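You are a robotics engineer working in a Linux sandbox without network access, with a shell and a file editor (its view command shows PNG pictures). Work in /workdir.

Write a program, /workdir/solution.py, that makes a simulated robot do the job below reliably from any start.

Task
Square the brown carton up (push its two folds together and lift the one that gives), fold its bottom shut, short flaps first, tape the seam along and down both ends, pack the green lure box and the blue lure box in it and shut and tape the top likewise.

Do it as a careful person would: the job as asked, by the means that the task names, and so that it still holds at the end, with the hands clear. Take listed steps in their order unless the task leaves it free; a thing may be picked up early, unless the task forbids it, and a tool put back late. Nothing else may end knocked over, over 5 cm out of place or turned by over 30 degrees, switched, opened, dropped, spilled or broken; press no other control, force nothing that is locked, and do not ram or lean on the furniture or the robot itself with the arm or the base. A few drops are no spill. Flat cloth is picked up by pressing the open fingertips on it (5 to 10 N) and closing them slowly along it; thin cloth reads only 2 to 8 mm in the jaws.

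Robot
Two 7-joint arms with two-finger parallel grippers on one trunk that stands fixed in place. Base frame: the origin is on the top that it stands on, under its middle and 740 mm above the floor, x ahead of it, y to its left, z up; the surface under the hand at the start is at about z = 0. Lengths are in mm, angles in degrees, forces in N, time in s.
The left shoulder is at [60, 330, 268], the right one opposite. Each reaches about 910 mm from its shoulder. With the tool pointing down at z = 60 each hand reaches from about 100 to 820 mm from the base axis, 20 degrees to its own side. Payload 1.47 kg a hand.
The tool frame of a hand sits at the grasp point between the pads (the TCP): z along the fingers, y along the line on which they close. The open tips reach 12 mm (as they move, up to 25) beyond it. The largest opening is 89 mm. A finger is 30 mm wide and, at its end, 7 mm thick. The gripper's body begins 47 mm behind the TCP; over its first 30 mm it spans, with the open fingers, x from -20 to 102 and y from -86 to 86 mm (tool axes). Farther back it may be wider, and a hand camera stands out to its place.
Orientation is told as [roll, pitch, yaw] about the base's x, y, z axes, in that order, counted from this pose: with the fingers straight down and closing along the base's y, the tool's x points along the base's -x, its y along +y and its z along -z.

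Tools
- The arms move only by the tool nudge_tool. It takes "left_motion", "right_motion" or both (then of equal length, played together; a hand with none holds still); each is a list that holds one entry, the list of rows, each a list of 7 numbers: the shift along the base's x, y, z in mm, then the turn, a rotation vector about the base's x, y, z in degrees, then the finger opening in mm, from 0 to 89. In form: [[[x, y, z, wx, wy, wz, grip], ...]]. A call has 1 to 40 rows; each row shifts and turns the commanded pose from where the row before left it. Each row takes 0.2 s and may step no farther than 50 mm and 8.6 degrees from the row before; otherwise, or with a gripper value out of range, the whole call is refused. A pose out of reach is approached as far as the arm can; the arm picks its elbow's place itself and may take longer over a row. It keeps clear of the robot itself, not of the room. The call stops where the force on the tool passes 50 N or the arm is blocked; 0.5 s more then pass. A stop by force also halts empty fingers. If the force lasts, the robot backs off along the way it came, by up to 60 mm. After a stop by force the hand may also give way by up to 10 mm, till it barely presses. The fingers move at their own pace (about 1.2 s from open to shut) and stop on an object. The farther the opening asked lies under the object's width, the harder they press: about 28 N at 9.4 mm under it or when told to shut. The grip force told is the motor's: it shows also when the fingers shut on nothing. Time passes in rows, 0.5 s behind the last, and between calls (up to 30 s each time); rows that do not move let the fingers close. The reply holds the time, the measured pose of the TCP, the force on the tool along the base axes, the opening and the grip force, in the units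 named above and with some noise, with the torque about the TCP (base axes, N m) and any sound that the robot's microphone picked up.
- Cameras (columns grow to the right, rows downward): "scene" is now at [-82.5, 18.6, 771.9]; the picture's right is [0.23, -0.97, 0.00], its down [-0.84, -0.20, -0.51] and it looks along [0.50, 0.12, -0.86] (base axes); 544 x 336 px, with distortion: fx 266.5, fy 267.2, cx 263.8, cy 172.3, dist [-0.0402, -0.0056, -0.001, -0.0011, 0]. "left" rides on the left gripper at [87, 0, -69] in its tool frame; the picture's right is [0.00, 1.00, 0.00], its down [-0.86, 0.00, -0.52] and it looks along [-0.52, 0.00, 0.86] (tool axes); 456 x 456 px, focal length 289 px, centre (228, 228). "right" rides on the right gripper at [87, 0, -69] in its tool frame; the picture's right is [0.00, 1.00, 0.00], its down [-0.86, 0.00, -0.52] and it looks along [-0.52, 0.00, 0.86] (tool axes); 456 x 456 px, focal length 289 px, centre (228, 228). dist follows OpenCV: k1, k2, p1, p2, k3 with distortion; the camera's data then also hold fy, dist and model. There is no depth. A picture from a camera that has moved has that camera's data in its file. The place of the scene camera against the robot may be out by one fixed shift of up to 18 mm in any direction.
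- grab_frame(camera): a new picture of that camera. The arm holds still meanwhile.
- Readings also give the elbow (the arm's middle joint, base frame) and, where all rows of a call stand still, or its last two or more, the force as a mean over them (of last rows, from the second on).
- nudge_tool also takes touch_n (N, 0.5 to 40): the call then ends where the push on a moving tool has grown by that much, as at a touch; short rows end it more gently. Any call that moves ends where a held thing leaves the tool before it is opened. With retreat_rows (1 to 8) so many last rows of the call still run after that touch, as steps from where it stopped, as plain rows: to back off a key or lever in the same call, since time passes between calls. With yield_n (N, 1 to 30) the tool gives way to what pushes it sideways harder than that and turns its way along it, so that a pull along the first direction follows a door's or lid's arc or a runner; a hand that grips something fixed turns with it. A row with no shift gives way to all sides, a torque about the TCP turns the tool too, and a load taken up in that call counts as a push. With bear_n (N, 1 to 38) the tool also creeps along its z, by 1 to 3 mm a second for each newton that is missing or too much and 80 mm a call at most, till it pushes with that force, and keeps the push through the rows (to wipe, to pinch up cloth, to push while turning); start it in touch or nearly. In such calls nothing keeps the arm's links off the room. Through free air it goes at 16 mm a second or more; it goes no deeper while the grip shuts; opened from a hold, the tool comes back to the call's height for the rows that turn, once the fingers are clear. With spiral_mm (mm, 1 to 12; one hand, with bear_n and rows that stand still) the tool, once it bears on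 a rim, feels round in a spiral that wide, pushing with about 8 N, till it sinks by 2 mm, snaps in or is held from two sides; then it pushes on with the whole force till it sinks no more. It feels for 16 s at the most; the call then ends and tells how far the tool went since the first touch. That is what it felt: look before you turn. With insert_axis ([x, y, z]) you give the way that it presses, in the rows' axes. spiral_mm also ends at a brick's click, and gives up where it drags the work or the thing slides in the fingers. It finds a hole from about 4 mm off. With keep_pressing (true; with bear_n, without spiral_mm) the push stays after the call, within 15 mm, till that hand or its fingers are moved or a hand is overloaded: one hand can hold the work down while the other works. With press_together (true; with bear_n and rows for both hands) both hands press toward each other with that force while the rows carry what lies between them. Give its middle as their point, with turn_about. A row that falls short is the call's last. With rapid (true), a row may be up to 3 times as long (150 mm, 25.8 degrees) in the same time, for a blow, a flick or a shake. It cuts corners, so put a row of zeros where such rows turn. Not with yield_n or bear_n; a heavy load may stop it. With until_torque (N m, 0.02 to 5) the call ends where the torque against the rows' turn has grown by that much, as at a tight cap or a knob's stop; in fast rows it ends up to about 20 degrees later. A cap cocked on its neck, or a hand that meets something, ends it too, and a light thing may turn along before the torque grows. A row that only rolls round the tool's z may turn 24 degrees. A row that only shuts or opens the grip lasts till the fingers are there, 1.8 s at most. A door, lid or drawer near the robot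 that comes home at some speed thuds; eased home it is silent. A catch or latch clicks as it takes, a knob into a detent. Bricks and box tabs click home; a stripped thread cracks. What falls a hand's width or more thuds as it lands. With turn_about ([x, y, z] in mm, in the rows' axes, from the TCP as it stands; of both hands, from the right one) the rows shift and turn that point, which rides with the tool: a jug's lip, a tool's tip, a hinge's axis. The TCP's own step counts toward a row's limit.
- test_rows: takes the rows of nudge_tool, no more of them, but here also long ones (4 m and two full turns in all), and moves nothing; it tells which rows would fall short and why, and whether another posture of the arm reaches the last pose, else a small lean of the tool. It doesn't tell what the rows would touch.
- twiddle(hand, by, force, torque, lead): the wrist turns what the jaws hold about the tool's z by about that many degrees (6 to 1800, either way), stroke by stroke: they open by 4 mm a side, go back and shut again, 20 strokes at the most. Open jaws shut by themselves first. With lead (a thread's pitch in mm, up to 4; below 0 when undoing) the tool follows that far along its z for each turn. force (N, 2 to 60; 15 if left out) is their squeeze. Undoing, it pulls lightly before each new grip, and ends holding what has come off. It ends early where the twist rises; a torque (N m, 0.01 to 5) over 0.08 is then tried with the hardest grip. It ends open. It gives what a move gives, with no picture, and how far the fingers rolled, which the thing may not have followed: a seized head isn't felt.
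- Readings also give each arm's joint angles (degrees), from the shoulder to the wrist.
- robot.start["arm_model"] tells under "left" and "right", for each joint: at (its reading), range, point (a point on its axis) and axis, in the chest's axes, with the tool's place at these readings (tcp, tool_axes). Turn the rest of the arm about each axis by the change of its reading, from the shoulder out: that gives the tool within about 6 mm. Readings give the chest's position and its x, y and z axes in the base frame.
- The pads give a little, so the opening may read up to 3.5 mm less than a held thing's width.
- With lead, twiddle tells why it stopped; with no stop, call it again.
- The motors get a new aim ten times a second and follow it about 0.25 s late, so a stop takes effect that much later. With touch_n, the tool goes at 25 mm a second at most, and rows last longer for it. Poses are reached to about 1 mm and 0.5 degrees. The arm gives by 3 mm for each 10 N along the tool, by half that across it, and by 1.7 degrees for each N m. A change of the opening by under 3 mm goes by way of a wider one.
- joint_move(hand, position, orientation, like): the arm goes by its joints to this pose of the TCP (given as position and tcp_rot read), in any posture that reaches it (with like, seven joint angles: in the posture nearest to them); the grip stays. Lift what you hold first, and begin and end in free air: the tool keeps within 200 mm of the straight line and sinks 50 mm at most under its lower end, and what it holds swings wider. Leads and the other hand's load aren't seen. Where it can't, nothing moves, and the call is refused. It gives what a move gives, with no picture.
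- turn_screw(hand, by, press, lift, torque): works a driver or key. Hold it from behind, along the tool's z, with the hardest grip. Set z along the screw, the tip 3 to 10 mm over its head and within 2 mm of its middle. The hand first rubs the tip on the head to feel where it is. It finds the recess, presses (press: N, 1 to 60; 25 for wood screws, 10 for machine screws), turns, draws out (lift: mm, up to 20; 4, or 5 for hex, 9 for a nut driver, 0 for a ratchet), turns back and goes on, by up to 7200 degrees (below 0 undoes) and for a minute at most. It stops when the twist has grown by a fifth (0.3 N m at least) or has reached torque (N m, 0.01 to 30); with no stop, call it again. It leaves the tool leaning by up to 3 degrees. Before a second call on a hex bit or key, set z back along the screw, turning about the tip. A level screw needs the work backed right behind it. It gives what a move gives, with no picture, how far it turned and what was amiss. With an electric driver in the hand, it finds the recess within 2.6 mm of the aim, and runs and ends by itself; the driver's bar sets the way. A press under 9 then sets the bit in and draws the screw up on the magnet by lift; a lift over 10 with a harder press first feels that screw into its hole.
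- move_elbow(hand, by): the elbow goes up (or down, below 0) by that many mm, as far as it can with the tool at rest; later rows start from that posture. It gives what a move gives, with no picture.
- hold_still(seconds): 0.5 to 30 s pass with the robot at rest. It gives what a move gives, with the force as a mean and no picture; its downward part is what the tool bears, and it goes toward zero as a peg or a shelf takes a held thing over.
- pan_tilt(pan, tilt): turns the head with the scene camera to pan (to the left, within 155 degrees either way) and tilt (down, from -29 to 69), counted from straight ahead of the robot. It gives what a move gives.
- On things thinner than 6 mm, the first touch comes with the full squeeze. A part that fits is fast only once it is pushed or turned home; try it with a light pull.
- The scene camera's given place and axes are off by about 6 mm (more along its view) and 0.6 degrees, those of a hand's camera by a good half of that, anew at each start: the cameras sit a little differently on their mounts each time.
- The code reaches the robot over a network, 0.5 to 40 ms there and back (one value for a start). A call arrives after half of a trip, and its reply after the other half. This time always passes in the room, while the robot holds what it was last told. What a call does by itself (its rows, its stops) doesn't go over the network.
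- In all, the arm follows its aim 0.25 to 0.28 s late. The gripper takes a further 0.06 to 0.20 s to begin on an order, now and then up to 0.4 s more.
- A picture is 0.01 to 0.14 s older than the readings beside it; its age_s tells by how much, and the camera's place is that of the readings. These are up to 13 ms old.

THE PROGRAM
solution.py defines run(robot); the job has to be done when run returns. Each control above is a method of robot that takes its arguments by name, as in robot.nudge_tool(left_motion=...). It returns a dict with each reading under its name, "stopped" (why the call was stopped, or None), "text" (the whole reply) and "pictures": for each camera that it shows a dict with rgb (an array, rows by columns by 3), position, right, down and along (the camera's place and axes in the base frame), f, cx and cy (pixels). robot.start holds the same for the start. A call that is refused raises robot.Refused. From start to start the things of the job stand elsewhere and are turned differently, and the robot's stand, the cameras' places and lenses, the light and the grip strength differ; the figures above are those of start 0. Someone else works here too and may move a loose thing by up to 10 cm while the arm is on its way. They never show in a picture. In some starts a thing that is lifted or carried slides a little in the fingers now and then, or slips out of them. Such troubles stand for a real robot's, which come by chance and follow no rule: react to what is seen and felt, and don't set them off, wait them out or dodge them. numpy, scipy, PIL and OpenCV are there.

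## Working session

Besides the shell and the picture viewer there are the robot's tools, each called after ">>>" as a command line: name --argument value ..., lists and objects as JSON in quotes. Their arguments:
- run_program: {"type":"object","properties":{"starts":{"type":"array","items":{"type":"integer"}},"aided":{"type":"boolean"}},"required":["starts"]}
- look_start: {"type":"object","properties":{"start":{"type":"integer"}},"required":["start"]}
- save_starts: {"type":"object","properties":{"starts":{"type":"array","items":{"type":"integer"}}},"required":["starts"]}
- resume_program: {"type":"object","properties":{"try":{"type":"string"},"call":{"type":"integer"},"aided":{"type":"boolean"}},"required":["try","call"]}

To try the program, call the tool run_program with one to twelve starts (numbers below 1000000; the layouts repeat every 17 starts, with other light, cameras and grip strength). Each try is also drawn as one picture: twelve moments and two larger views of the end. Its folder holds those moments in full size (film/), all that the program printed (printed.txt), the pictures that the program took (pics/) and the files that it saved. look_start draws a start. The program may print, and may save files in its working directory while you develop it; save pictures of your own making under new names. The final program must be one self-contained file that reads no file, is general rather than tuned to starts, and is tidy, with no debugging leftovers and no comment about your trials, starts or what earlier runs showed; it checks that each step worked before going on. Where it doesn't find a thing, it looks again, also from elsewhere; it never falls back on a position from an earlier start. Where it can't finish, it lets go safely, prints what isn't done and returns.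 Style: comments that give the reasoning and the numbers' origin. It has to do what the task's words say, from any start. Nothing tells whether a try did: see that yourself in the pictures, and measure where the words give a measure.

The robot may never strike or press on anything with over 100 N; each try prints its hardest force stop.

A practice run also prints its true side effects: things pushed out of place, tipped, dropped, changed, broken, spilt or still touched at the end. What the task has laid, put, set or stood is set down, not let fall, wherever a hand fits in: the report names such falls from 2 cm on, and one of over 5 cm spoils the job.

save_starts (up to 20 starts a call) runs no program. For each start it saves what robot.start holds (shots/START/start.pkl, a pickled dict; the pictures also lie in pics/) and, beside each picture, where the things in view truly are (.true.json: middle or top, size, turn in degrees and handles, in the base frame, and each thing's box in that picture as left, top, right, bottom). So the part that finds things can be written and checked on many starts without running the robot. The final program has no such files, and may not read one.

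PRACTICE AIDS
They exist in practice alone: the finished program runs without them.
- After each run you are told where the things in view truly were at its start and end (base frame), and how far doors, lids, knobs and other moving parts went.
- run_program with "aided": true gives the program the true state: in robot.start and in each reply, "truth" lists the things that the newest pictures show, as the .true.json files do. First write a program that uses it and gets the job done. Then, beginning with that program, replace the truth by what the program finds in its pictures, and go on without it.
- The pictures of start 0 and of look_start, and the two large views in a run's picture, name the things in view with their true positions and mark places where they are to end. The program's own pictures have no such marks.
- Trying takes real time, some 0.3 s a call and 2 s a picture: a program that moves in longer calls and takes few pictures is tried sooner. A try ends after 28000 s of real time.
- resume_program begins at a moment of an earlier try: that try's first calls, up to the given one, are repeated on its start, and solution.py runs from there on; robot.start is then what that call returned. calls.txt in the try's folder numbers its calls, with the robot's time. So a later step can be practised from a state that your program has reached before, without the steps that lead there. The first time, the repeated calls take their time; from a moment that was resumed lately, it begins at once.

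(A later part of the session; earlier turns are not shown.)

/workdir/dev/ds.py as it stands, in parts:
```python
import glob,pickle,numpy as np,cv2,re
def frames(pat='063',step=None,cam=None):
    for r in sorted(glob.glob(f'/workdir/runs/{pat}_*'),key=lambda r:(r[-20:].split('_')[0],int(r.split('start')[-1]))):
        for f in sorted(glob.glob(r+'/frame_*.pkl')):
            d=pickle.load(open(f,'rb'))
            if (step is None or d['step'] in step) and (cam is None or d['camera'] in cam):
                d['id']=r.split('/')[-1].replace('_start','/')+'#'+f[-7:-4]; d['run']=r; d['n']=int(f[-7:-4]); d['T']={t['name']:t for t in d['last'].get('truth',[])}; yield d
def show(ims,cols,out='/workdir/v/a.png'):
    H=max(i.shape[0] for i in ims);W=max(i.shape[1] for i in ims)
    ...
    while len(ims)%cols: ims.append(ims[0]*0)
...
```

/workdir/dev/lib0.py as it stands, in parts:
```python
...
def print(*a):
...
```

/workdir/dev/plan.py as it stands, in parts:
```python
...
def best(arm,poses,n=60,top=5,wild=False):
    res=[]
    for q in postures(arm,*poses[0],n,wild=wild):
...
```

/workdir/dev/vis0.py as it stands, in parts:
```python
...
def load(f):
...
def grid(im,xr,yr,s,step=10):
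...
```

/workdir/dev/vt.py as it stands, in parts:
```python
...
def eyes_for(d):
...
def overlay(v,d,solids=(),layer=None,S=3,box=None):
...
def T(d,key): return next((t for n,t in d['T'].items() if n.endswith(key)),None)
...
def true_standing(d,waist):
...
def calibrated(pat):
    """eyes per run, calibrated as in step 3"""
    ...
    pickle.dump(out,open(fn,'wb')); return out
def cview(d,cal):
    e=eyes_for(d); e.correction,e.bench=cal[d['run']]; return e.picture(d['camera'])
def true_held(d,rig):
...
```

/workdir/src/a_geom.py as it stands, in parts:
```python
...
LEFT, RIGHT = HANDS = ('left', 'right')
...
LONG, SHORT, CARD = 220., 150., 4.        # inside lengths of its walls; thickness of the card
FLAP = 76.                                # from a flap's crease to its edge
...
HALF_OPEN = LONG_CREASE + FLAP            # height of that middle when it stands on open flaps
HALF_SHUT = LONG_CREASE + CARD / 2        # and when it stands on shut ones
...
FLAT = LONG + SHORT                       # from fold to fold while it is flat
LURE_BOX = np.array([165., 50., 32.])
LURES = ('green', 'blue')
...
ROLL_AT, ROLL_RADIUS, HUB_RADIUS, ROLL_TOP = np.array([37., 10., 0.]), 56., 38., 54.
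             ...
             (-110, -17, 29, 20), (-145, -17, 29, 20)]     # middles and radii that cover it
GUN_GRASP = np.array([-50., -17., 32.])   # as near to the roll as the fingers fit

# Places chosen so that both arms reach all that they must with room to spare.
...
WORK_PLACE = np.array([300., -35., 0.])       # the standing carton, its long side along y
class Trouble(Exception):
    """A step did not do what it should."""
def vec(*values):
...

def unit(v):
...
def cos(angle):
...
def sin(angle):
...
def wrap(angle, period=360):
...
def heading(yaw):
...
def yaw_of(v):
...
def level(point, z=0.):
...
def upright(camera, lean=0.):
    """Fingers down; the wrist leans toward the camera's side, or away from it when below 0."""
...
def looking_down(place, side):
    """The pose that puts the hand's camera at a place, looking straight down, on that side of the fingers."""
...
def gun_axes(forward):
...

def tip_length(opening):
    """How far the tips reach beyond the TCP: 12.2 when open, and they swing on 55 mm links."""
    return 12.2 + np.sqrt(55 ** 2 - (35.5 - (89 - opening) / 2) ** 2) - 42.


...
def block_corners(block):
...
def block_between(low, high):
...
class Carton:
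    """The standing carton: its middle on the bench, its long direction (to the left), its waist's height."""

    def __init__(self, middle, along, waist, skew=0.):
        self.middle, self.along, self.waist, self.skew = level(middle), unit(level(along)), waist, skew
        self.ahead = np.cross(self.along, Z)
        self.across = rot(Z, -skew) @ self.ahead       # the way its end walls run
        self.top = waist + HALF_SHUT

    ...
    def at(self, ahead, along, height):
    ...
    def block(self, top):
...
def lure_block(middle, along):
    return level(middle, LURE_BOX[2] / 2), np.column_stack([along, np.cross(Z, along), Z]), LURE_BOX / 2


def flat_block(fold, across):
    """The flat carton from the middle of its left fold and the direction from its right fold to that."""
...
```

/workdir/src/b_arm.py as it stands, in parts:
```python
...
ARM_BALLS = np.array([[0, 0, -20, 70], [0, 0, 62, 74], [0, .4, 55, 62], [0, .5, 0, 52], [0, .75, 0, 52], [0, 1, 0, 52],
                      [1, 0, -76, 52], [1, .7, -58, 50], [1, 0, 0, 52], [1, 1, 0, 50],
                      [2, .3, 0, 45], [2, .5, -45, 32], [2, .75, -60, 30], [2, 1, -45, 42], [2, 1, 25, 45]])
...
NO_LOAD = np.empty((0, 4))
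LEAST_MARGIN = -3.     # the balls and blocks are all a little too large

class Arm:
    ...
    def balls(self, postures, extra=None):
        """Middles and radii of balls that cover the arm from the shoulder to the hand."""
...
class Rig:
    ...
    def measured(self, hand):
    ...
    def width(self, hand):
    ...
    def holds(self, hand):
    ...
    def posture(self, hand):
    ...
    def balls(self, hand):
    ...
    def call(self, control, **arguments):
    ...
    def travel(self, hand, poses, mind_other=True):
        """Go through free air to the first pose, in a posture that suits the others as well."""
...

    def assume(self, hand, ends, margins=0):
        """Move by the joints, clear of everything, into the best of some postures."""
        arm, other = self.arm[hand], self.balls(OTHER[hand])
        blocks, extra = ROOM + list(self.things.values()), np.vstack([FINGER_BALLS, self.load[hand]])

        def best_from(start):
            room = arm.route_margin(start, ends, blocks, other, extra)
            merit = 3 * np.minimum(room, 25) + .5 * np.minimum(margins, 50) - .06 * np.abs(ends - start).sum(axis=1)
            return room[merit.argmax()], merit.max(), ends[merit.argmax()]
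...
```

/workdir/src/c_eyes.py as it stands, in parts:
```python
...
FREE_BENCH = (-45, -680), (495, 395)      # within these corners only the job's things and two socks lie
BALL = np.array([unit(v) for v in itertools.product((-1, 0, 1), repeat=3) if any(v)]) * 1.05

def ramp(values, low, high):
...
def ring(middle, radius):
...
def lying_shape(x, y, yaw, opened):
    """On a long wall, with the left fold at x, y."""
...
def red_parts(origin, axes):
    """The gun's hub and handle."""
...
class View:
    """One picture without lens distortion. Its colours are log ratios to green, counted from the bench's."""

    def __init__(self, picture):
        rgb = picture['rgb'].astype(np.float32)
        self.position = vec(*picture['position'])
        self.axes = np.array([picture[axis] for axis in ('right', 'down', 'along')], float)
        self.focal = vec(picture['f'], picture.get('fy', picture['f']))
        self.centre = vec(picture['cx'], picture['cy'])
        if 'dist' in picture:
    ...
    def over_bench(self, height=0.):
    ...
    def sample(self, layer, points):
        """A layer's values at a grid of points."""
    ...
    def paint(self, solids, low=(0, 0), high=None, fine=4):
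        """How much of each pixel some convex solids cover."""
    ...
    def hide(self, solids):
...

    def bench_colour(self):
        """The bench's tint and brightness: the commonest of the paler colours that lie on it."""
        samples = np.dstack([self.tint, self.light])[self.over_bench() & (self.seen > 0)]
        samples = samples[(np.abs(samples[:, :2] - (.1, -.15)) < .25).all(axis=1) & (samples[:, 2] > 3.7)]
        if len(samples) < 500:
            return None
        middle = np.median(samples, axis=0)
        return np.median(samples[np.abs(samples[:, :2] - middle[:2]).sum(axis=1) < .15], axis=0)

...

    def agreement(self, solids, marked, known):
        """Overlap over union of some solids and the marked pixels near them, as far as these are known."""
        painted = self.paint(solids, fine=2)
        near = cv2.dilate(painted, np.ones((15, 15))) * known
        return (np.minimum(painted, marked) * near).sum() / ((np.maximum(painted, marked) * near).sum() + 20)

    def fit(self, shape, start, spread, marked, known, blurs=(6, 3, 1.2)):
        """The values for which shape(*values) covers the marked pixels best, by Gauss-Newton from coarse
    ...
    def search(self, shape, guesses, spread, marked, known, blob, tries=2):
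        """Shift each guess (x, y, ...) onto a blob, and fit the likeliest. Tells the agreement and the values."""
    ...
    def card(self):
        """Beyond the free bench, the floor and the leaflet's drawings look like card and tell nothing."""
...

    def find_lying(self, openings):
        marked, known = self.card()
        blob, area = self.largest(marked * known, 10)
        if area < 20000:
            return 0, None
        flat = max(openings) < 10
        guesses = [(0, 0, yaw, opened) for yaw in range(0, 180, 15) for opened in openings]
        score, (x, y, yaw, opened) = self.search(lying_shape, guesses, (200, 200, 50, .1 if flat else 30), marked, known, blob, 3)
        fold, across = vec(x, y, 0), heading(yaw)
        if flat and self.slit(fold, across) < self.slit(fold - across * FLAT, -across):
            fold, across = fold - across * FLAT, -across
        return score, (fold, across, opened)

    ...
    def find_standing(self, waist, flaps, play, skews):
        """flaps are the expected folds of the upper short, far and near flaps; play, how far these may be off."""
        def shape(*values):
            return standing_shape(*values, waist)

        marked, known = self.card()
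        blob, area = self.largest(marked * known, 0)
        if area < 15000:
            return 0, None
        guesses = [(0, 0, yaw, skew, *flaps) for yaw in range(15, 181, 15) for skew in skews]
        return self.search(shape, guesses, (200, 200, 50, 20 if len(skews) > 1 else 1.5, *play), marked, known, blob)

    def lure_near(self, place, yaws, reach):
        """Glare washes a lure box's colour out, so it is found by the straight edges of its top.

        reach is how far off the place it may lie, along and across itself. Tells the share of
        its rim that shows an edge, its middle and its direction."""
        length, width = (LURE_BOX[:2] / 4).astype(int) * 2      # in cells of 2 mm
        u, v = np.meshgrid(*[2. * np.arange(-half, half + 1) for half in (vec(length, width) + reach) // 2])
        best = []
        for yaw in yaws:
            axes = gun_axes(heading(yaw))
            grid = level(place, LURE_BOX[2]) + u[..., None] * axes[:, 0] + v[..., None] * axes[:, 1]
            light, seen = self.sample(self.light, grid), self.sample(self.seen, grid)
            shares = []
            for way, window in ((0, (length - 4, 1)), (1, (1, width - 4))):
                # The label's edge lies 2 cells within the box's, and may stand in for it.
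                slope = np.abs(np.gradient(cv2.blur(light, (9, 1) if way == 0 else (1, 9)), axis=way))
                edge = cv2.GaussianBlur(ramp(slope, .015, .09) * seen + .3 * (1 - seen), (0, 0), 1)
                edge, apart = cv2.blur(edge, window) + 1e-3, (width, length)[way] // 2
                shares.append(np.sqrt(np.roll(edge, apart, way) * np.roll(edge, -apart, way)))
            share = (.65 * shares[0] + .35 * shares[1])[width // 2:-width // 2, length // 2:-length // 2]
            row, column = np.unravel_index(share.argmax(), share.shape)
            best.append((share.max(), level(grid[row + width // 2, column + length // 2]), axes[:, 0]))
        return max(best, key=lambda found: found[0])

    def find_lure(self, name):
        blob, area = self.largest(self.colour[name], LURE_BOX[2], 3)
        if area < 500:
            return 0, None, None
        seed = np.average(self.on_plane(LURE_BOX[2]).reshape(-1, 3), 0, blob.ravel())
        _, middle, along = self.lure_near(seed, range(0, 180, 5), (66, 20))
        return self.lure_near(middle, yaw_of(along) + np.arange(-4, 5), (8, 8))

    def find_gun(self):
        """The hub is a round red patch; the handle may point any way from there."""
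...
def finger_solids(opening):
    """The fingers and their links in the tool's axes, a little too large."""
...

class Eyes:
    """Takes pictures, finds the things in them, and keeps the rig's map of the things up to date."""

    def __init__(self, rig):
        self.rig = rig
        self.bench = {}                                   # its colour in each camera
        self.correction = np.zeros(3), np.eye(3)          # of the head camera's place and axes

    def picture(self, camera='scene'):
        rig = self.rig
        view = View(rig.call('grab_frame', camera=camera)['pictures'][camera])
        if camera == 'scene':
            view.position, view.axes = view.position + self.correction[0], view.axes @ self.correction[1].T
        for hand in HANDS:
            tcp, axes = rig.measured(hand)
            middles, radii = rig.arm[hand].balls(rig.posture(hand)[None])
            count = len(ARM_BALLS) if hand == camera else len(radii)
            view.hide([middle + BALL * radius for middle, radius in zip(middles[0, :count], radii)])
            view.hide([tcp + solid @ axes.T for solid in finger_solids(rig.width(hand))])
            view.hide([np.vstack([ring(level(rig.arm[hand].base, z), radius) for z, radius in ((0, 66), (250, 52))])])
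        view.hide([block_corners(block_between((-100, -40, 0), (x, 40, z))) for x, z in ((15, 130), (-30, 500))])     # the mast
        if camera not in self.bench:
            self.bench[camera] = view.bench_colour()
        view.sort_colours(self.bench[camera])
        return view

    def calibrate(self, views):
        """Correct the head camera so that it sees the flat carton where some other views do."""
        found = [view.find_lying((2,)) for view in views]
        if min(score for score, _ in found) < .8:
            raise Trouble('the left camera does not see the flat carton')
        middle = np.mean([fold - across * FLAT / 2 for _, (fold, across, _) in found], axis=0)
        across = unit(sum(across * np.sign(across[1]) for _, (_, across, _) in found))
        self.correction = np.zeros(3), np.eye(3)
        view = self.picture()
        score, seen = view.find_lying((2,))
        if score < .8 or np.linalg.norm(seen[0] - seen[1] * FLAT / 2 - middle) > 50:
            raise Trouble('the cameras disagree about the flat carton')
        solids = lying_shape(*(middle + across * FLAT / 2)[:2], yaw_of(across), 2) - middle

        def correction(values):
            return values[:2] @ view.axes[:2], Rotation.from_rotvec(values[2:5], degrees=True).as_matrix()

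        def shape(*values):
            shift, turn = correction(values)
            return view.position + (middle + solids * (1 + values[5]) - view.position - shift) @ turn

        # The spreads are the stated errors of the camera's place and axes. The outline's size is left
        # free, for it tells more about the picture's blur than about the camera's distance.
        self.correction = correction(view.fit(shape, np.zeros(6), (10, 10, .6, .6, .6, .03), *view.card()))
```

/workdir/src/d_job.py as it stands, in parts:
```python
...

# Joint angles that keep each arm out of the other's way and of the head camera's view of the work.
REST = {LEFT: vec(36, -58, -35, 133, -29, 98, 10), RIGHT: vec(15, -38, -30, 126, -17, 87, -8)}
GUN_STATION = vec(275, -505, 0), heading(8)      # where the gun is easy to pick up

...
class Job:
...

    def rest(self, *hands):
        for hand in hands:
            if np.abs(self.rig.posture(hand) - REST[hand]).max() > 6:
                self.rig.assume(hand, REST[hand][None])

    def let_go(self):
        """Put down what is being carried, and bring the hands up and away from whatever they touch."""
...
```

View /workdir/v/a.png

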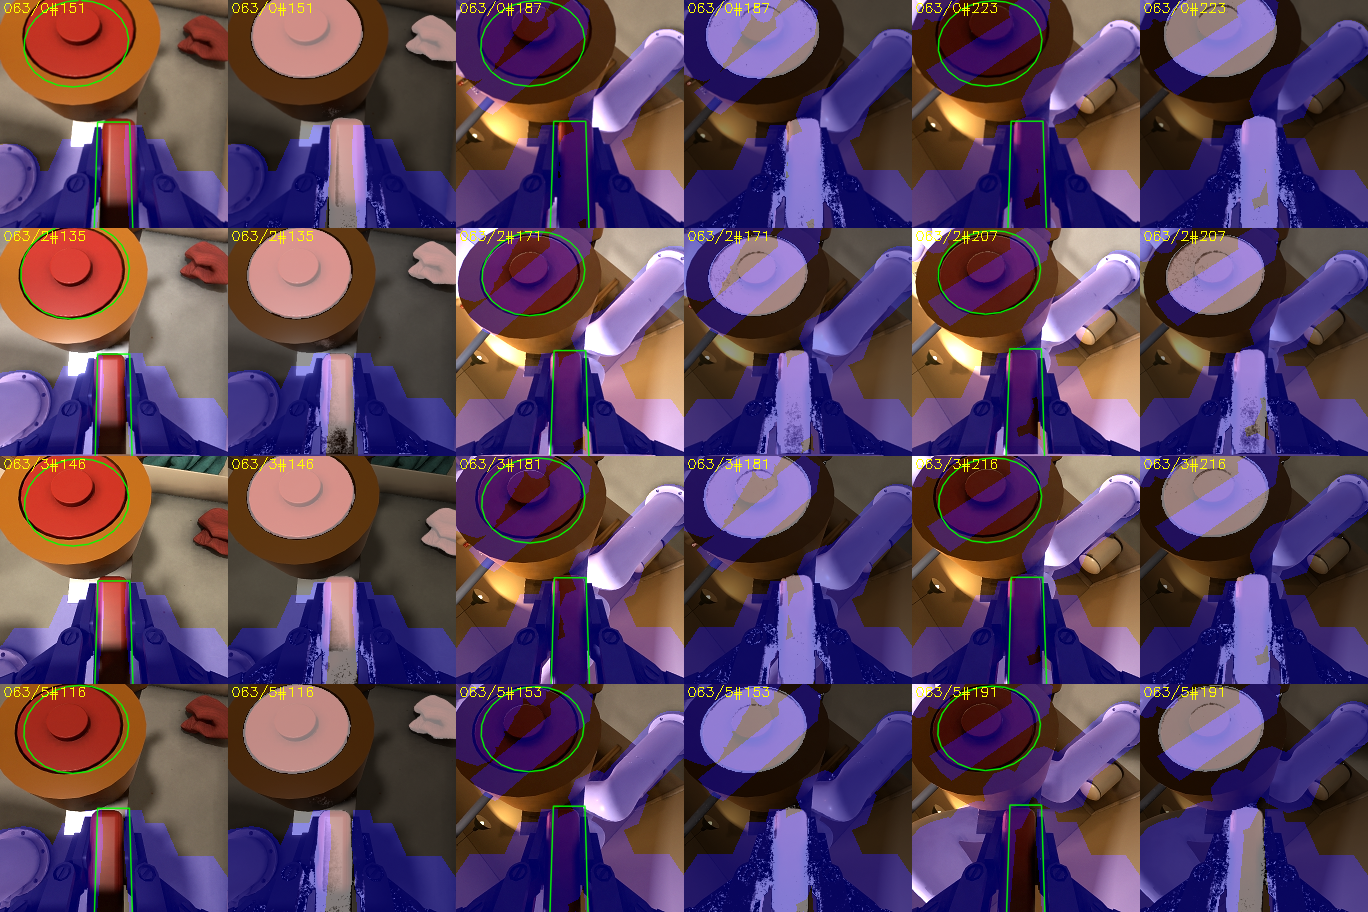

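```bash
cd /workdir; for s in 5 1; do awk '/^===== (9|14)/{p=1;print} /^===== (10|15)/{p=0} p&&/rip|snap|TROUB/' runs/063_start$s/log.txt | sed -E 's/ (nudge|w[0-9.]+|g[0-9]+)//g' | cut -c1-90 | head -${n:-34}; n=12; done; cd dev;  cat > t5.py <<'E'
from vt import *
cal=calibrated('063'); ims=[]; seen=set()
for d in frames('063',step=(10,),cam=('scene',)):
    if d['run'] in seen: continue
    seen.add(d['run']); v=cview(d,cal); m,yaw,sk=true_standing(d,HALF_OPEN); c=Carton(m,heading(yaw),HALF_OPEN)
    ims.append(overlay(v,d,(),None,3,(215,110,345,200)))
    pts=np.array([[c.at(a,b,c.top) for b in range(-100,101,10)] for a in range(-45,46,6)])
    print(d['id'],'red',np.median(v.sample(np.ascontiguousarray(v.tint[...,0]),pts),1)*10,'blue',np.median(v.sample(np.ascontiguousarray(v.tint[...,1]),pts),1).round(2)*-10) if len(ims) in(2,4,8) else 0
show(ims,4)
E
python3 t5.py
```

```text
===== 9 tape the bottom call 105
#136 296s R [ 302 -158  334] F[-1.2 -0.6  0.4]  rip  
#139 301s R [ 301 -202  332] F[-0.4  0.1  1.7]  rip  
#141 304s R [ 299 -246  330] F[-0.3  0.6  4.4]  rip  
#142 306s R [ 297 -336  404] F[-0.1 -0.2 -3.8]  snap  
#159 333s R [306 121 317] F[-0.6  4.1 -4.4]  rip  
#162 337s R [306 114 331] F[ 0.5  6.5 -4.1]  rip  
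#163 338s R [306 116 346] F[ 0.4  5.1 -4.2]  rip  
#169 348s R [304 -23 353] F[ 0.4 -0.9  0.5]  rip  
#171 351s R [303 -61 351] F[0.1 1.  4. ]  rip  
#172 353s R [ 302 -104  351] F[-0.2  0.6  3. ]  rip  
#173 356s R [ 303 -140  351] F[-0.5  0.4  2.3]  rip  
#175 359s R [ 302 -182  351] F[-0.1  0.6  3.2]  rip  
#176 361s R [ 300 -221  350] F[-1.1  2.   3.1]  rip rip  
#180 367s R [ 299 -288  300] F[ 0.  -4.5 -3. ]  rip  
#183 370s R [ 300 -287  286] F[-0.2 -5.  -4.2]  rip  
#185 373s R [ 301 -285  272] F[-1.1 -5.1 -3.8]  rip  
#188 377s R [ 297 -402  424] F[-0.3  1.  -4.1]  snap  
===== 14 tape the top call 296
#326 605s R [ 306 -153  259] F[ 0.9 -1.1  1.5]  rip  
#329 610s R [ 306 -198  257] F[-0.2  1.1  2.4]  rip  
#330 612s R [ 308 -243  258] F[ 0.2 -0.8  1.4]  rip rip  
#332 616s R [ 310 -334  330] F[ 0.3  0.  -4.2]  snap  
#349 642s R [301 122 242] F[-0.8  4.9 -4.2]  rip  
#350 643s R [300 120 243] F[ 0.   6.1 -3.1]  rip  
#353 647s R [300 118 271] F[-0.4  6.6 -3.6]  rip  
#358 655s R [304 -18 276] F[-0.1 -0.4  3. ]  rip  
#359 657s R [304 -58 276] F[-0.2  0.   2.8]  rip  
#360 660s R [305 -97 275] F[ 0.4 -0.1  4.9]  rip  
#361 662s R [ 306 -137  276] F[0.5 0.9 2.9]  rip  
#362 664s R [ 306 -177  276] F[-0.2  0.7  2.3]  rip rip  
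#363 666s R [ 307 -217  276] F[0.6 0.6 2.1]  rip  
#367 672s R [ 308 -282  226] F[ 1.  -5.2 -3.9]  rip  
#370 675s R [ 309 -280  225] F[ 0.2 -6.6 -3.8]  rip  
===== 9 tape the bottom call 112
#165 343s R [303 122 316] F[-0.4  3.6 -4.2]  rip  
#167 346s R [303 119 331] F[-0.1  4.4 -3.7]  rip  
#170 349s R [303 114 345] F[ 0.1  5.7 -4.4]  rip  
#179 366s R [ 301 -143  350] F[-0.7  1.7  3. ]  snap  
063/12#197 red [3.3 3.3 3.3 3.5 4.8 5.5 5.6 5.6 5.6 5.5 5.6 5.3 4.1 3.4 3.3 3.3] blue [ 5.   5.   5.   5.4  8.6 11.3 11.6 11.6 11.7 11.8 11.8 10.4  6.4  5.1  5.   5. ]
063/1#207 red [3.3 3.3 3.3 3.3 3.3 3.3 3.3 3.2 3.2 3.1 3.3 3.4 3.1 4.2 4.4 4.2] blue [5.  5.  5.  5.  5.  5.  5.  4.9 5.  4.8 4.9 4.9 4.5 7.5 9.  7. ]
063/5#201 red [3.6 3.6 3.6 3.7 4.6 5.7 5.9 5.9 5.8 5.9 5.9 5.8 4.8 3.8 3.6 3.6] blue [ 4.8  4.8  4.8  4.8  6.6 10.5 11.4 11.4 11.7 11.6 11.7 11.   7.4  5.1  4.8  4.9]
```

View /workdir/v/a.png

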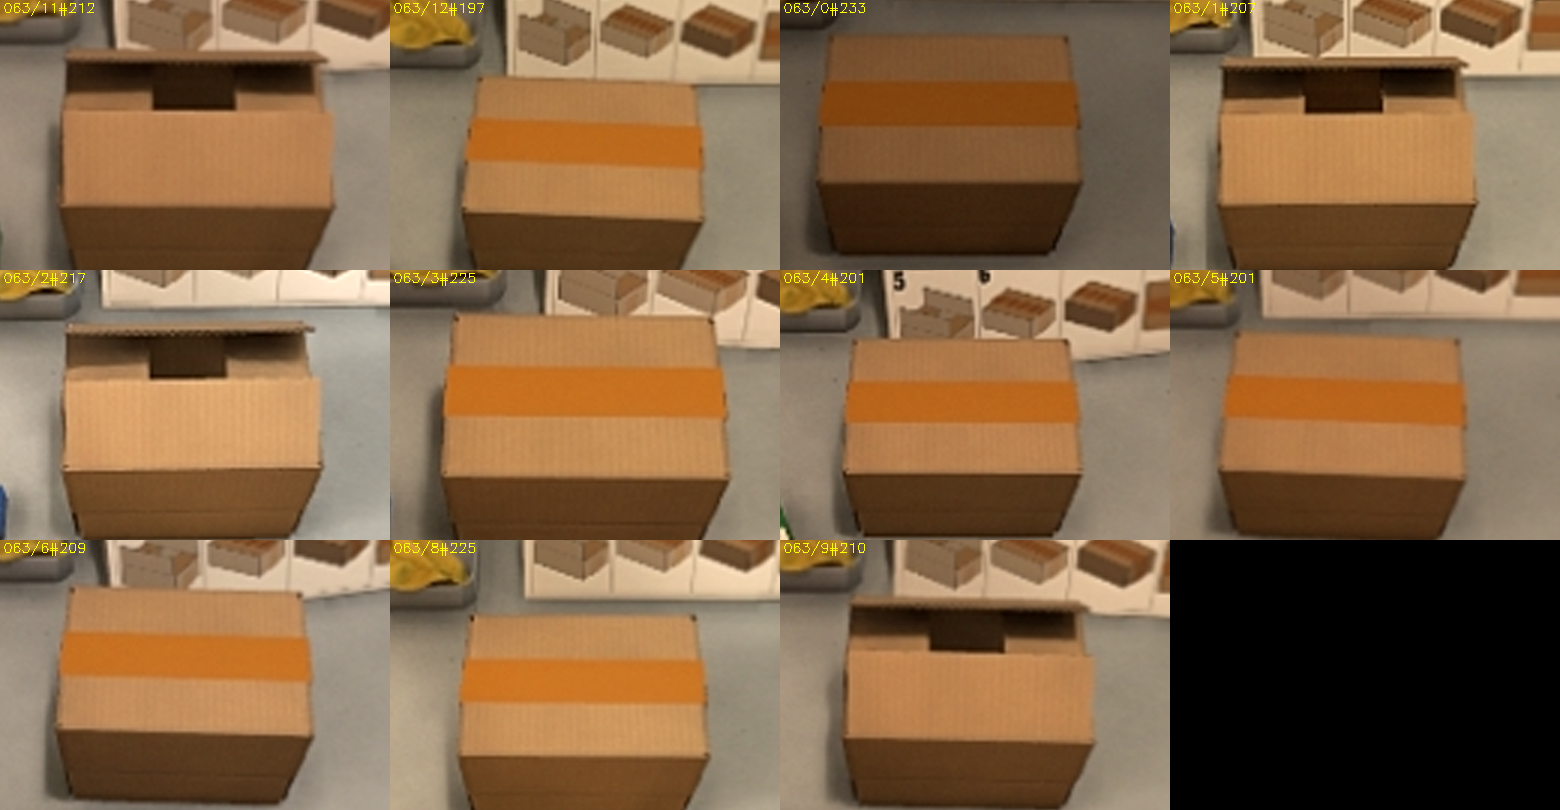

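```bash
cd /workdir; cp -r src src_063; python3 - <<'E'
s=open('src/c_eyes.py').read()
a=s.index("class Eyes:")
s=s[:a]+'''class Eyes:
    """Takes pictures, finds the things in them, and keeps the rig's map of the things up to date."""

    def __init__(self, rig):
        self.rig = rig
        self.bench = {}                                   # its tint in each camera
        self.correction = np.zeros(3), np.eye(3)          # of the head camera's place and axes
        self.held_offset = np.zeros(3)                    # the right camera's error at the held gun

    def picture(self, camera='scene', ignoring=(), arms=True):
        """A view in which the robot and some of the things count as unseen."""
        rig = self.rig
        view = View(rig.call('grab_frame', camera=camera)['pictures'][camera])
        if camera == 'scene':
            view.position, view.axes = view.position + self.correction[0], view.axes @ self.correction[1].T
        for hand in HANDS:
            tcp, axes = rig.measured(hand)
            view.hide([tcp + solid @ axes.T for solid in finger_solids(rig.width(hand))])
            if arms:
                middles, radii = rig.arm[hand].balls(rig.posture(hand)[None], rig.load[hand])
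                count = len(ARM_BALLS) if hand == camera else len(radii)
                view.hide([middle + BALL * radius for middle, radius in zip(middles[0, :count], radii)])
                view.hide([np.vstack([ring(level(rig.arm[hand].base, z), radius) for z, radius in ((0, 66), (250, 52))])])
        if arms:
            view.hide([block_corners(block_between((-100, -30, 0), (x, 30, z))) for x, z in ((15, 130), (-40, 500))])     # the mast
        view.hide([block_corners((*rig.things[name][:2], rig.things[name][2] + 3)) for name in ignoring if name in rig.things])
        if self.bench.get(camera) is None:
            self.bench[camera] = view.bench_tint()
        view.sort_colours(USUAL_BENCH if self.bench[camera] is None else self.bench[camera])
        return view

    def from_above(self, hand, place, side=X, ignoring=()):
        self.rig.travel(hand, [looking_down(place, side)])
        return self.picture(hand, ignoring)

    def seek(self, name, find, least, camera='scene', ignoring=()):
        """What find tells of a thing, once it scores high enough: first in the camera that usually
        sees it, then from above with each empty hand, beginning where it was last."""
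        rig = self.rig
        score, *found = find(self.picture(camera, ignoring))
        last = rig.things[name][0] if name in rig.things else WORK_PLACE
        for hand, place in sorted(LOOKOUTS, key=lambda lookout: np.linalg.norm(level(lookout[1] - last))):
            if score < least and not rig.holds(hand):
                score, *found = find(self.from_above(hand, place, X, ignoring))
                rig.rest(hand)
        if score < least:
            raise Trouble(f'the {name} is not to be seen as it should be')
        return found

    def lying(self, opened=False):
        """The lying carton's left fold, the way to that from its other fold, and how far it has opened."""
        if opened:      # then it looks alike from both ends, but it cannot have turned far
            guesses = [(yaw, angle) for yaw in range(45, 136, 15) for angle in (10, 40, 70)]
        else:
            guesses = [(yaw, 2) for yaw in range(0, 180, 15)]
        fold, across, angle = self.seek('carton', lambda view: view.find_lying(guesses), .8, ignoring=NOT_CARTON)
        middle, axes, half = flat_block(fold, across)
        rise = Z * SHORT / 2 * sin(max(angle - 2, 0))
        self.rig.things['carton'] = middle + rise, axes, half + rise
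        return fold, across, angle

    def standing(self, waist, flaps, play=(.5, .5, .5), skews=(0,)):
        x, y, yaw, skew, *flaps = self.seek('carton', lambda view: view.find_standing(waist, flaps, play, skews), .8,
                                            ignoring=NOT_CARTON)
        carton = Carton(vec(x, y, 0), heading(yaw % 180), waist, skew, flaps)
        self.rig.things['carton'] = carton.block(carton.top + FLAP * cos(min(*flaps, 90)))
        return carton

    def stands(self):
        """Whether the open carton looks more like standing than like lying."""
        view = self.picture(ignoring=NOT_CARTON)
        return (view.find_standing(HALF_OPEN, OPEN, (2, 2, 2), SKEWS)[0]
                > view.find_lying([(yaw, angle) for yaw in range(15, 181, 15) for angle in (40, 70)])[0])

    def taped(self, carton):
        """For each cm along the seam, from right to left, whether tape lies on both its sides."""
        view = self.picture()
        points = np.array([[carton.at(ahead, along, carton.top) for along in range(-100, 101, 10)] for ahead in (-8, 8)])
        return view.sample(view.colour['tape'], points).min(axis=0) > .5

    def lure(self, name):
        middle, along = self.seek(name, lambda view: view.find_lure(name), .55, ignoring=('carton',) * self.rig.carton_stands())
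        self.rig.things[name] = lure_block(middle, along)
        return middle, along

    def lure_below(self, hand, block):
        """A lure box's middle and direction, if a hand's camera sees it near where it is expected."""
        middle, axes, _ = block
        score, middle, along = self.picture(hand).lure_near(middle, yaw_of(axes[:, 0]) + np.arange(-14, 15, 2), (36, 24))
        return (middle, along) if score > .55 else None

    def gun(self, search=True):
        if search:
            origin, forward = self.seek('gun', View.find_gun, .65, RIGHT)
        else:
            score, origin, forward = self.picture(RIGHT).find_gun()
            if score < .65:
                raise Trouble('the tape gun is not where it was')
        self.rig.things['gun'] = origin + Z * ROLL_TOP / 2, gun_axes(forward), vec(154, 63, ROLL_TOP / 2 + 2)
        return origin, forward

    def held_gun(self, on_bench=False):
        """How the gun lies in the right hand: the fingers' slant and their place on it. While it is still
        on the bench this is known, and the picture tells the camera's own error instead."""
        view, (tcp, tool) = self.picture(RIGHT, arms=False), self.rig.measured(RIGHT)
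        marked, known = view.colour['red'], view.seen * ramp(view.light, 2.3, 2.8)      # black has no colour

        def shape(slant, along, up, *offset):
            origin, axes = gun_in_hand(slant, vec(along, GUN_GRASP[1], up))
            return red_parts(tcp + tool @ (origin + offset), tool @ axes)

        spread = (.01, .01, .01, 8, 8, 8) if on_bench else (6, 4, 1.5, .01, .01, .01)
        values = view.fit(shape, (GUN_SLANT, GUN_GRASP[0], GUN_GRASP[2], *self.held_offset), spread, marked, known)
        if view.agreement(shape(*values), marked, known) < .7:
            raise Trouble('the tape gun does not sit in the fingers as it should')
        self.held_offset = values[3:]
        return values[0], vec(values[1], GUN_GRASP[1], values[2])

    def calibrate(self, views):
        """Correct the head camera so that it sees the flat carton where some other views do."""
        guesses = [(yaw, 2) for yaw in (75, 90, 105)]
        found = [view.find_lying(guesses) for view in views]
        if min(score for score, *_ in found) < .8:
            raise Trouble('the left camera does not see the flat carton')
        middle = np.mean([fold - across * FLAT / 2 for _, fold, across, _ in found], axis=0)
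        across = unit(sum(across * np.sign(across[1]) for _, _, across, _ in found))
        self.correction = np.zeros(3), np.eye(3)
        view = self.picture(ignoring=NOT_CARTON)
        score, seen_fold, seen_across, _ = view.find_lying(guesses)
        if score < .8 or np.linalg.norm(seen_fold - seen_across * FLAT / 2 - middle) > 50:
            raise Trouble('the cameras disagree about the flat carton')
        solids = lying_shape(*(middle + across * FLAT / 2)[:2], yaw_of(across), 2) - middle

        def correction(values):
            return values[:2] @ view.axes[:2], Rotation.from_rotvec(values[2:5], degrees=True).as_matrix()

        def shape(*values):
            shift, turn = correction(values)
            return view.position + (middle + solids * (1 + values[5]) - view.position - shift) @ turn

        # The spreads are the stated errors of the camera's place and axes. The outline's size is left
        # free, for it tells more about the picture's blur than about the camera's distance.
        self.correction = correction(view.fit(shape, np.zeros(6), (10, 10, .6, .6, .6, .03), *view.card()))
'''
def rep(a,b):
    global s
    assert s.count(a)==1,(a,s.count(a)); s=s.replace(a,b)
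rep('''BALL = np.array(''','''USUAL_BENCH = vec(.12, -.17)              # its tint under these lamps
LOOKOUTS = [(LEFT, vec(230, 200, 430)), (LEFT, vec(300, -35, 500)), (RIGHT, vec(250, -250, 430)), (RIGHT, vec(230, -480, 430))]
NOT_CARTON = ('gun', *LURES)              # the roll and the labels look a little like card
OPEN, SHORT_IN, AJAR, SHUT = (0, 0, 0), (87, 0, 0), (87, 45, 45), (90, 90, 90)     # folds of the short, far and near flaps
SKEWS = (-45, -25, 0, 25, 45)
BALL = np.array(''')
a=s.index("    def bench_colour"); b=s.index("    def agreement")
s=s[:a]+'''    def bench_tint(self):
        """The commonest of the paler colours that lie on the bench."""
        samples = self.tint[self.over_bench() & (self.seen > 0) & (self.light > 3.7)]
        samples = samples[(np.abs(samples - USUAL_BENCH) < .25).all(axis=1)]
        if len(samples) < 500:
            return None
        return np.median(samples[np.abs(samples - np.median(samples, axis=0)).sum(axis=1) < .15], axis=0)

    def sort_colours(self, bench):
        """Against the bench, card reads (0.3, -0.4), the gun (1.1, -0.2), tape (0.5, -1), green
        (-0.4, -0.45) and blue (-0.4, 0.45). Each ramp is centred about half way there."""
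        red, blue = np.moveaxis(self.tint - bench, 2, 0)
        self.colour = {'card': ramp(np.minimum(2.6 * red, -2 * blue), .2, .6), 'red': ramp(red + blue, .15, .55),
                       'tape': ramp(np.minimum(-blue, 2.5 * red), .5, .75),
                       'green': ramp(np.minimum(-red, .1 - blue), .04, .24), 'blue': ramp(np.minimum(blue, .05 - red), .08, .28)}

'''+s[b:]
rep('''as far as these are known."""
        painted = self.paint(solids, fine=2)
        near = cv2.dilate(painted, np.ones((15, 15))) * known
        return (np.minimum(painted, marked) * near).sum() / ((np.maximum(painted, marked) * near).sum() + 20)''','''as far as these are known.
        It counts for less if most of their corners are out of sight."""
        painted = self.paint(solids, fine=2)
        near = cv2.dilate(painted, np.ones((15, 15))) * known
        overlap = (np.minimum(painted, marked) * near).sum() / ((np.maximum(painted, marked) * near).sum() + 20)
        return overlap * min(self.sample(self.seen, np.vstack(solids)[None]).mean() / .5, 1)''')
rep('''    def find_lying(self, openings):
''','''    def find_lying(self, guesses):
        """guesses are pairs of a yaw and an angle of opening."""
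''')
rep('''        if area < 20000:
            return 0, None
        flat = max(openings) < 10
        guesses = [(0, 0, yaw, opened) for yaw in range(0, 180, 15) for opened in openings]
        score, (x, y, yaw, opened) = self.search(lying_shape, guesses, (200, 200, 50, .1 if flat else 30), marked, known, blob, 3)''','''        if area < 20000:
            return 0, None, None, None
        flat = max(opened for _, opened in guesses) < 10
        score, (x, y, yaw, opened) = self.search(lying_shape, [(0, 0, *guess) for guess in guesses],
                                                 (200, 200, 50, .1 if flat else 30), marked, known, blob, 3)''')
rep("return score, (fold, across, opened)","return score, fold, across, opened")
rep('''        return self.search(shape, guesses, (200, 200, 50, 20 if len(skews) > 1 else 1.5, *play), marked, known, blob)''','''        score, values = self.search(shape, guesses, (200, 200, 50, 20 if len(skews) > 1 else 1.5, *play), marked, known, blob)
        return score, *values''')
rep('''            grid = level(place, LURE_BOX[2]) + u''','''            grid = place + Z * LURE_BOX[2] / 2 + u''')
rep('''            best.append((share.max(), level(grid[row + width // 2, column + length // 2]), axes[:, 0]))''','''            best.append((share.max(), level(grid[row + width // 2, column + length // 2], place[2]), axes[:, 0]))''')
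rep('''        _, middle, along = self.lure_near(seed, ''','''        _, middle, along = self.lure_near(level(seed, LURE_BOX[2] / 2), ''')
rep('''    """One picture without lens distortion. Its colours are log ratios to green, counted from the bench's."""''','''    """One picture without lens distortion. Its tints are the log ratios of red and blue to green."""''')
rep("ignoring=('carton',) * self.rig.carton_stands())","ignoring=('packed',))")
open('src/c_eyes.py','w').write(s)

s=open('src/a_geom.py').read()
rep('''GUN_GRASP = np.array([-50., -17., 32.])   # as near to the roll as the fingers fit
''','''GUN_GRASP = np.array([-51., -17., 31.5])  # as near to the roll as the fingers fit
# The fingers slant along the handle, so that the wrist is above the gun while taping. At 47 degrees
# the handle's end meets the palm, which keeps the gun's weight from turning it any farther.
GUN_SLANT = 45.5
''')
rep('''def tip_length(''','''def gun_in_hand(slant, grasp):
    """The gun's origin and axes in the frame of the tool that holds it so."""
    axes = upright(X, -slant).T
    return -axes @ grasp, axes


def tip_length(''')
rep('''    def __init__(self, middle, along, waist, skew=0.):
        self.middle, self.along, self.waist, self.skew = level(middle), unit(level(along)), waist, skew
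''','''    def __init__(self, middle, along, waist, skew=0., flaps=(0, 0, 0)):
        self.middle, self.along, self.waist, self.skew = level(middle), unit(level(along)), waist, skew
        self.short_fold, self.long_fold = flaps[0], min(flaps[1:])
''')
rep('''    return level(middle, LURE_BOX[2] / 2), np.column_stack([along, np.cross(Z, along), Z]), LURE_BOX / 2''','''    return level(middle, max(middle[2], LURE_BOX[2] / 2)), np.column_stack([along, np.cross(Z, along), Z]), LURE_BOX / 2''')
open('src/a_geom.py','w').write(s)

s=open('src/b_arm.py').read()
rep('''LEAST_MARGIN = -3.''','''# Joint angles that keep each arm out of the other's way and of the head camera's view of the work.
REST = {LEFT: vec(36, -58, -35, 133, -29, 98, 10), RIGHT: vec(15, -38, -30, 126, -17, 87, -8)}
LEAST_MARGIN = -3.''')
rep('''    def assume(self, hand''','''    def rest(self, *hands):
        for hand in hands:
            if np.abs(self.posture(hand) - REST[hand]).max() > 6:
                self.assume(hand, REST[hand][None])

    def assume(self, hand''')
open('src/b_arm.py','w').write(s)
E
cd dev; python3 - <<'E'
s=open('vt.py').read()
s=s.replace("def cview(d,cal):\n    e=eyes_for(d); e.correction,e.bench=cal[d['run']]; return e.picture(d['camera'])","def ceyes(d,cal):\n    e=eyes_for(d); e.correction,e.bench=cal[d['run']]; return e\ndef cview(d,cal,**k): return ceyes(d,cal).picture(d['camera'],**k)")
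open('vt.py','w').write(s)
E
rm /tmp/cal_*; cat > t2.py <<'E'
from vt import *
cal=calibrated('063')
seen=set(); res={}
def add(k,r): res.setdefault(k,[]).append(r)
for d in frames('063',step=(4,5,6,7,8,9,10,14),cam=('scene',)):
    k=(d['run'],d['step']); st=d['step']
    if k in seen: continue
    waist=HALF_OPEN if st<=10 else HALF_SHUT
    if st in(9,14) and T(d,'tape gun') and T(d,'tape gun')['centre'][2]<35 : continue
    seen.add(k); v=cview(d,cal)
    if st in(4,5,6):
        s,f,u,o=v.find_lying([(yaw, angle) for yaw in range(45, 136, 15) for angle in (10, 40, 70)]); s2=v.find_standing(HALF_OPEN, OPEN, (2, 2, 2), SKEWS)[0]
        w=T(d,'inside'); th=next((f_(T(d,k)['now']) for k,f_ in (('back wall',lambda a:180-a),('left wall',lambda a:a),('right wall',lambda a:a)) if T(d,k)),2)
        if st==5: tu=heading(w['yaw']+180); tf=level(w['top'])+np.cross(tu,Z)*37+tu*110; add('ly5',[s*100,s2*100,*(f-tf)[:2],wrap(yaw_of(u)-yaw_of(tu)),o-th,th])
        else: add(f'ly{st}',[s*100,s2*100,o])
        continue
    tr=true_standing(d,waist)
    if tr is None or 'brown carton' not in d['T']: continue
    if st==10 and d['run'][-2:] in('11','t1','t2','t9'): continue
    if st>=13: v.hide([block_corners((vec(*tr[0][:2],40),np.eye(3),vec(60,85,34)))])
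    for nm,fl,pl in ([('short',(45,0,0),(40,.5,.5))] if st in(7,8) else [])+[('long',(87 if st>7 else 0,45,45),(.5,25,25))]:
        s,*r=v.find_standing(waist,fl,pl,(0,)); r=vec(*r)
        add(f'{nm}{st}',[s*100,*(r[:2]-tr[0][:2]),wrap(r[2]-tr[1],180),*r[4:]])
for k,r in sorted(res.items()): print(k,len(r),np.mean(r,0),np.min(r,0),np.max(r,0))
E
python3 t2.py
```

```text
long10 7 [94.6  2.5  0.2 -0.2 87.  57.  56.9] [92.1 -0.  -5.6 -0.6 87.  36.6 47.4] [96.9  4.9  4.5  0.2 87.  81.3 64.2]
long14 6 [89.1 -1.6 -2.1 -0.1 87.  49.1 51. ] [86.5 -3.5 -6.4 -0.8 87.  37.  40.6] [92.4  0.7  0.4  0.4 87.  70.2 63.6]
long7 11 [93.8  1.6 -1.9  0.6  0.9 45.1 45. ] [92.1 -2.3 -7.2 -0.3 -0.3 45.  45. ] [97.3  4.2  1.3  1.5  2.1 45.6 45. ]
long8 11 [ 94.3   1.9  -0.3   0.3  87.   39.5 104.4] [91.9 -0.7 -5.5 -0.7 87.  -0.3 45. ] [ 96.7   4.7   3.1   0.9  87.   67.8 121.4]
long9 11 [94.5  0.8 -0.2 -0.1 87.  46.  58. ] [93.5 -1.6 -5.1 -1.  87.  36.7  7.4] [96.4  3.   3.5  0.4 87.  68.3 68.6]
ly4 12 [95.4 81.7 -1.2] [93.6 79.9 -3. ] [96.7 82.5  2.1]
ly5 12 [93.4 87.2  2.9 -1.7 -0.6  6.9 55.6] [87.9 81.5 -0.4 -5.7 -1.4  0.2  2. ] [96.3 89.7  5.4  4.3  0.2 63.2 66.2]
ly6 11 [77.8 92.6 78.1] [73.9 89.3 75.3] [83.3 95.6 80.7]
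short7 11 [94.1  1.5 -2.   0.4  1.3  0.   0.2] [92.6 -1.  -7.  -0.7 -1.2 -0.3 -0.7] [96.3  4.   1.1  1.2  3.1  0.4  1.1]
short8 11 [93.3  2.1 -0.2  0.  65.   0.1  0.4] [90.2 -0.  -5.7 -1.  29.7 -0.3 -0.4] [95.9  4.7  3.1  0.8 92.9  0.7  1.1]
```

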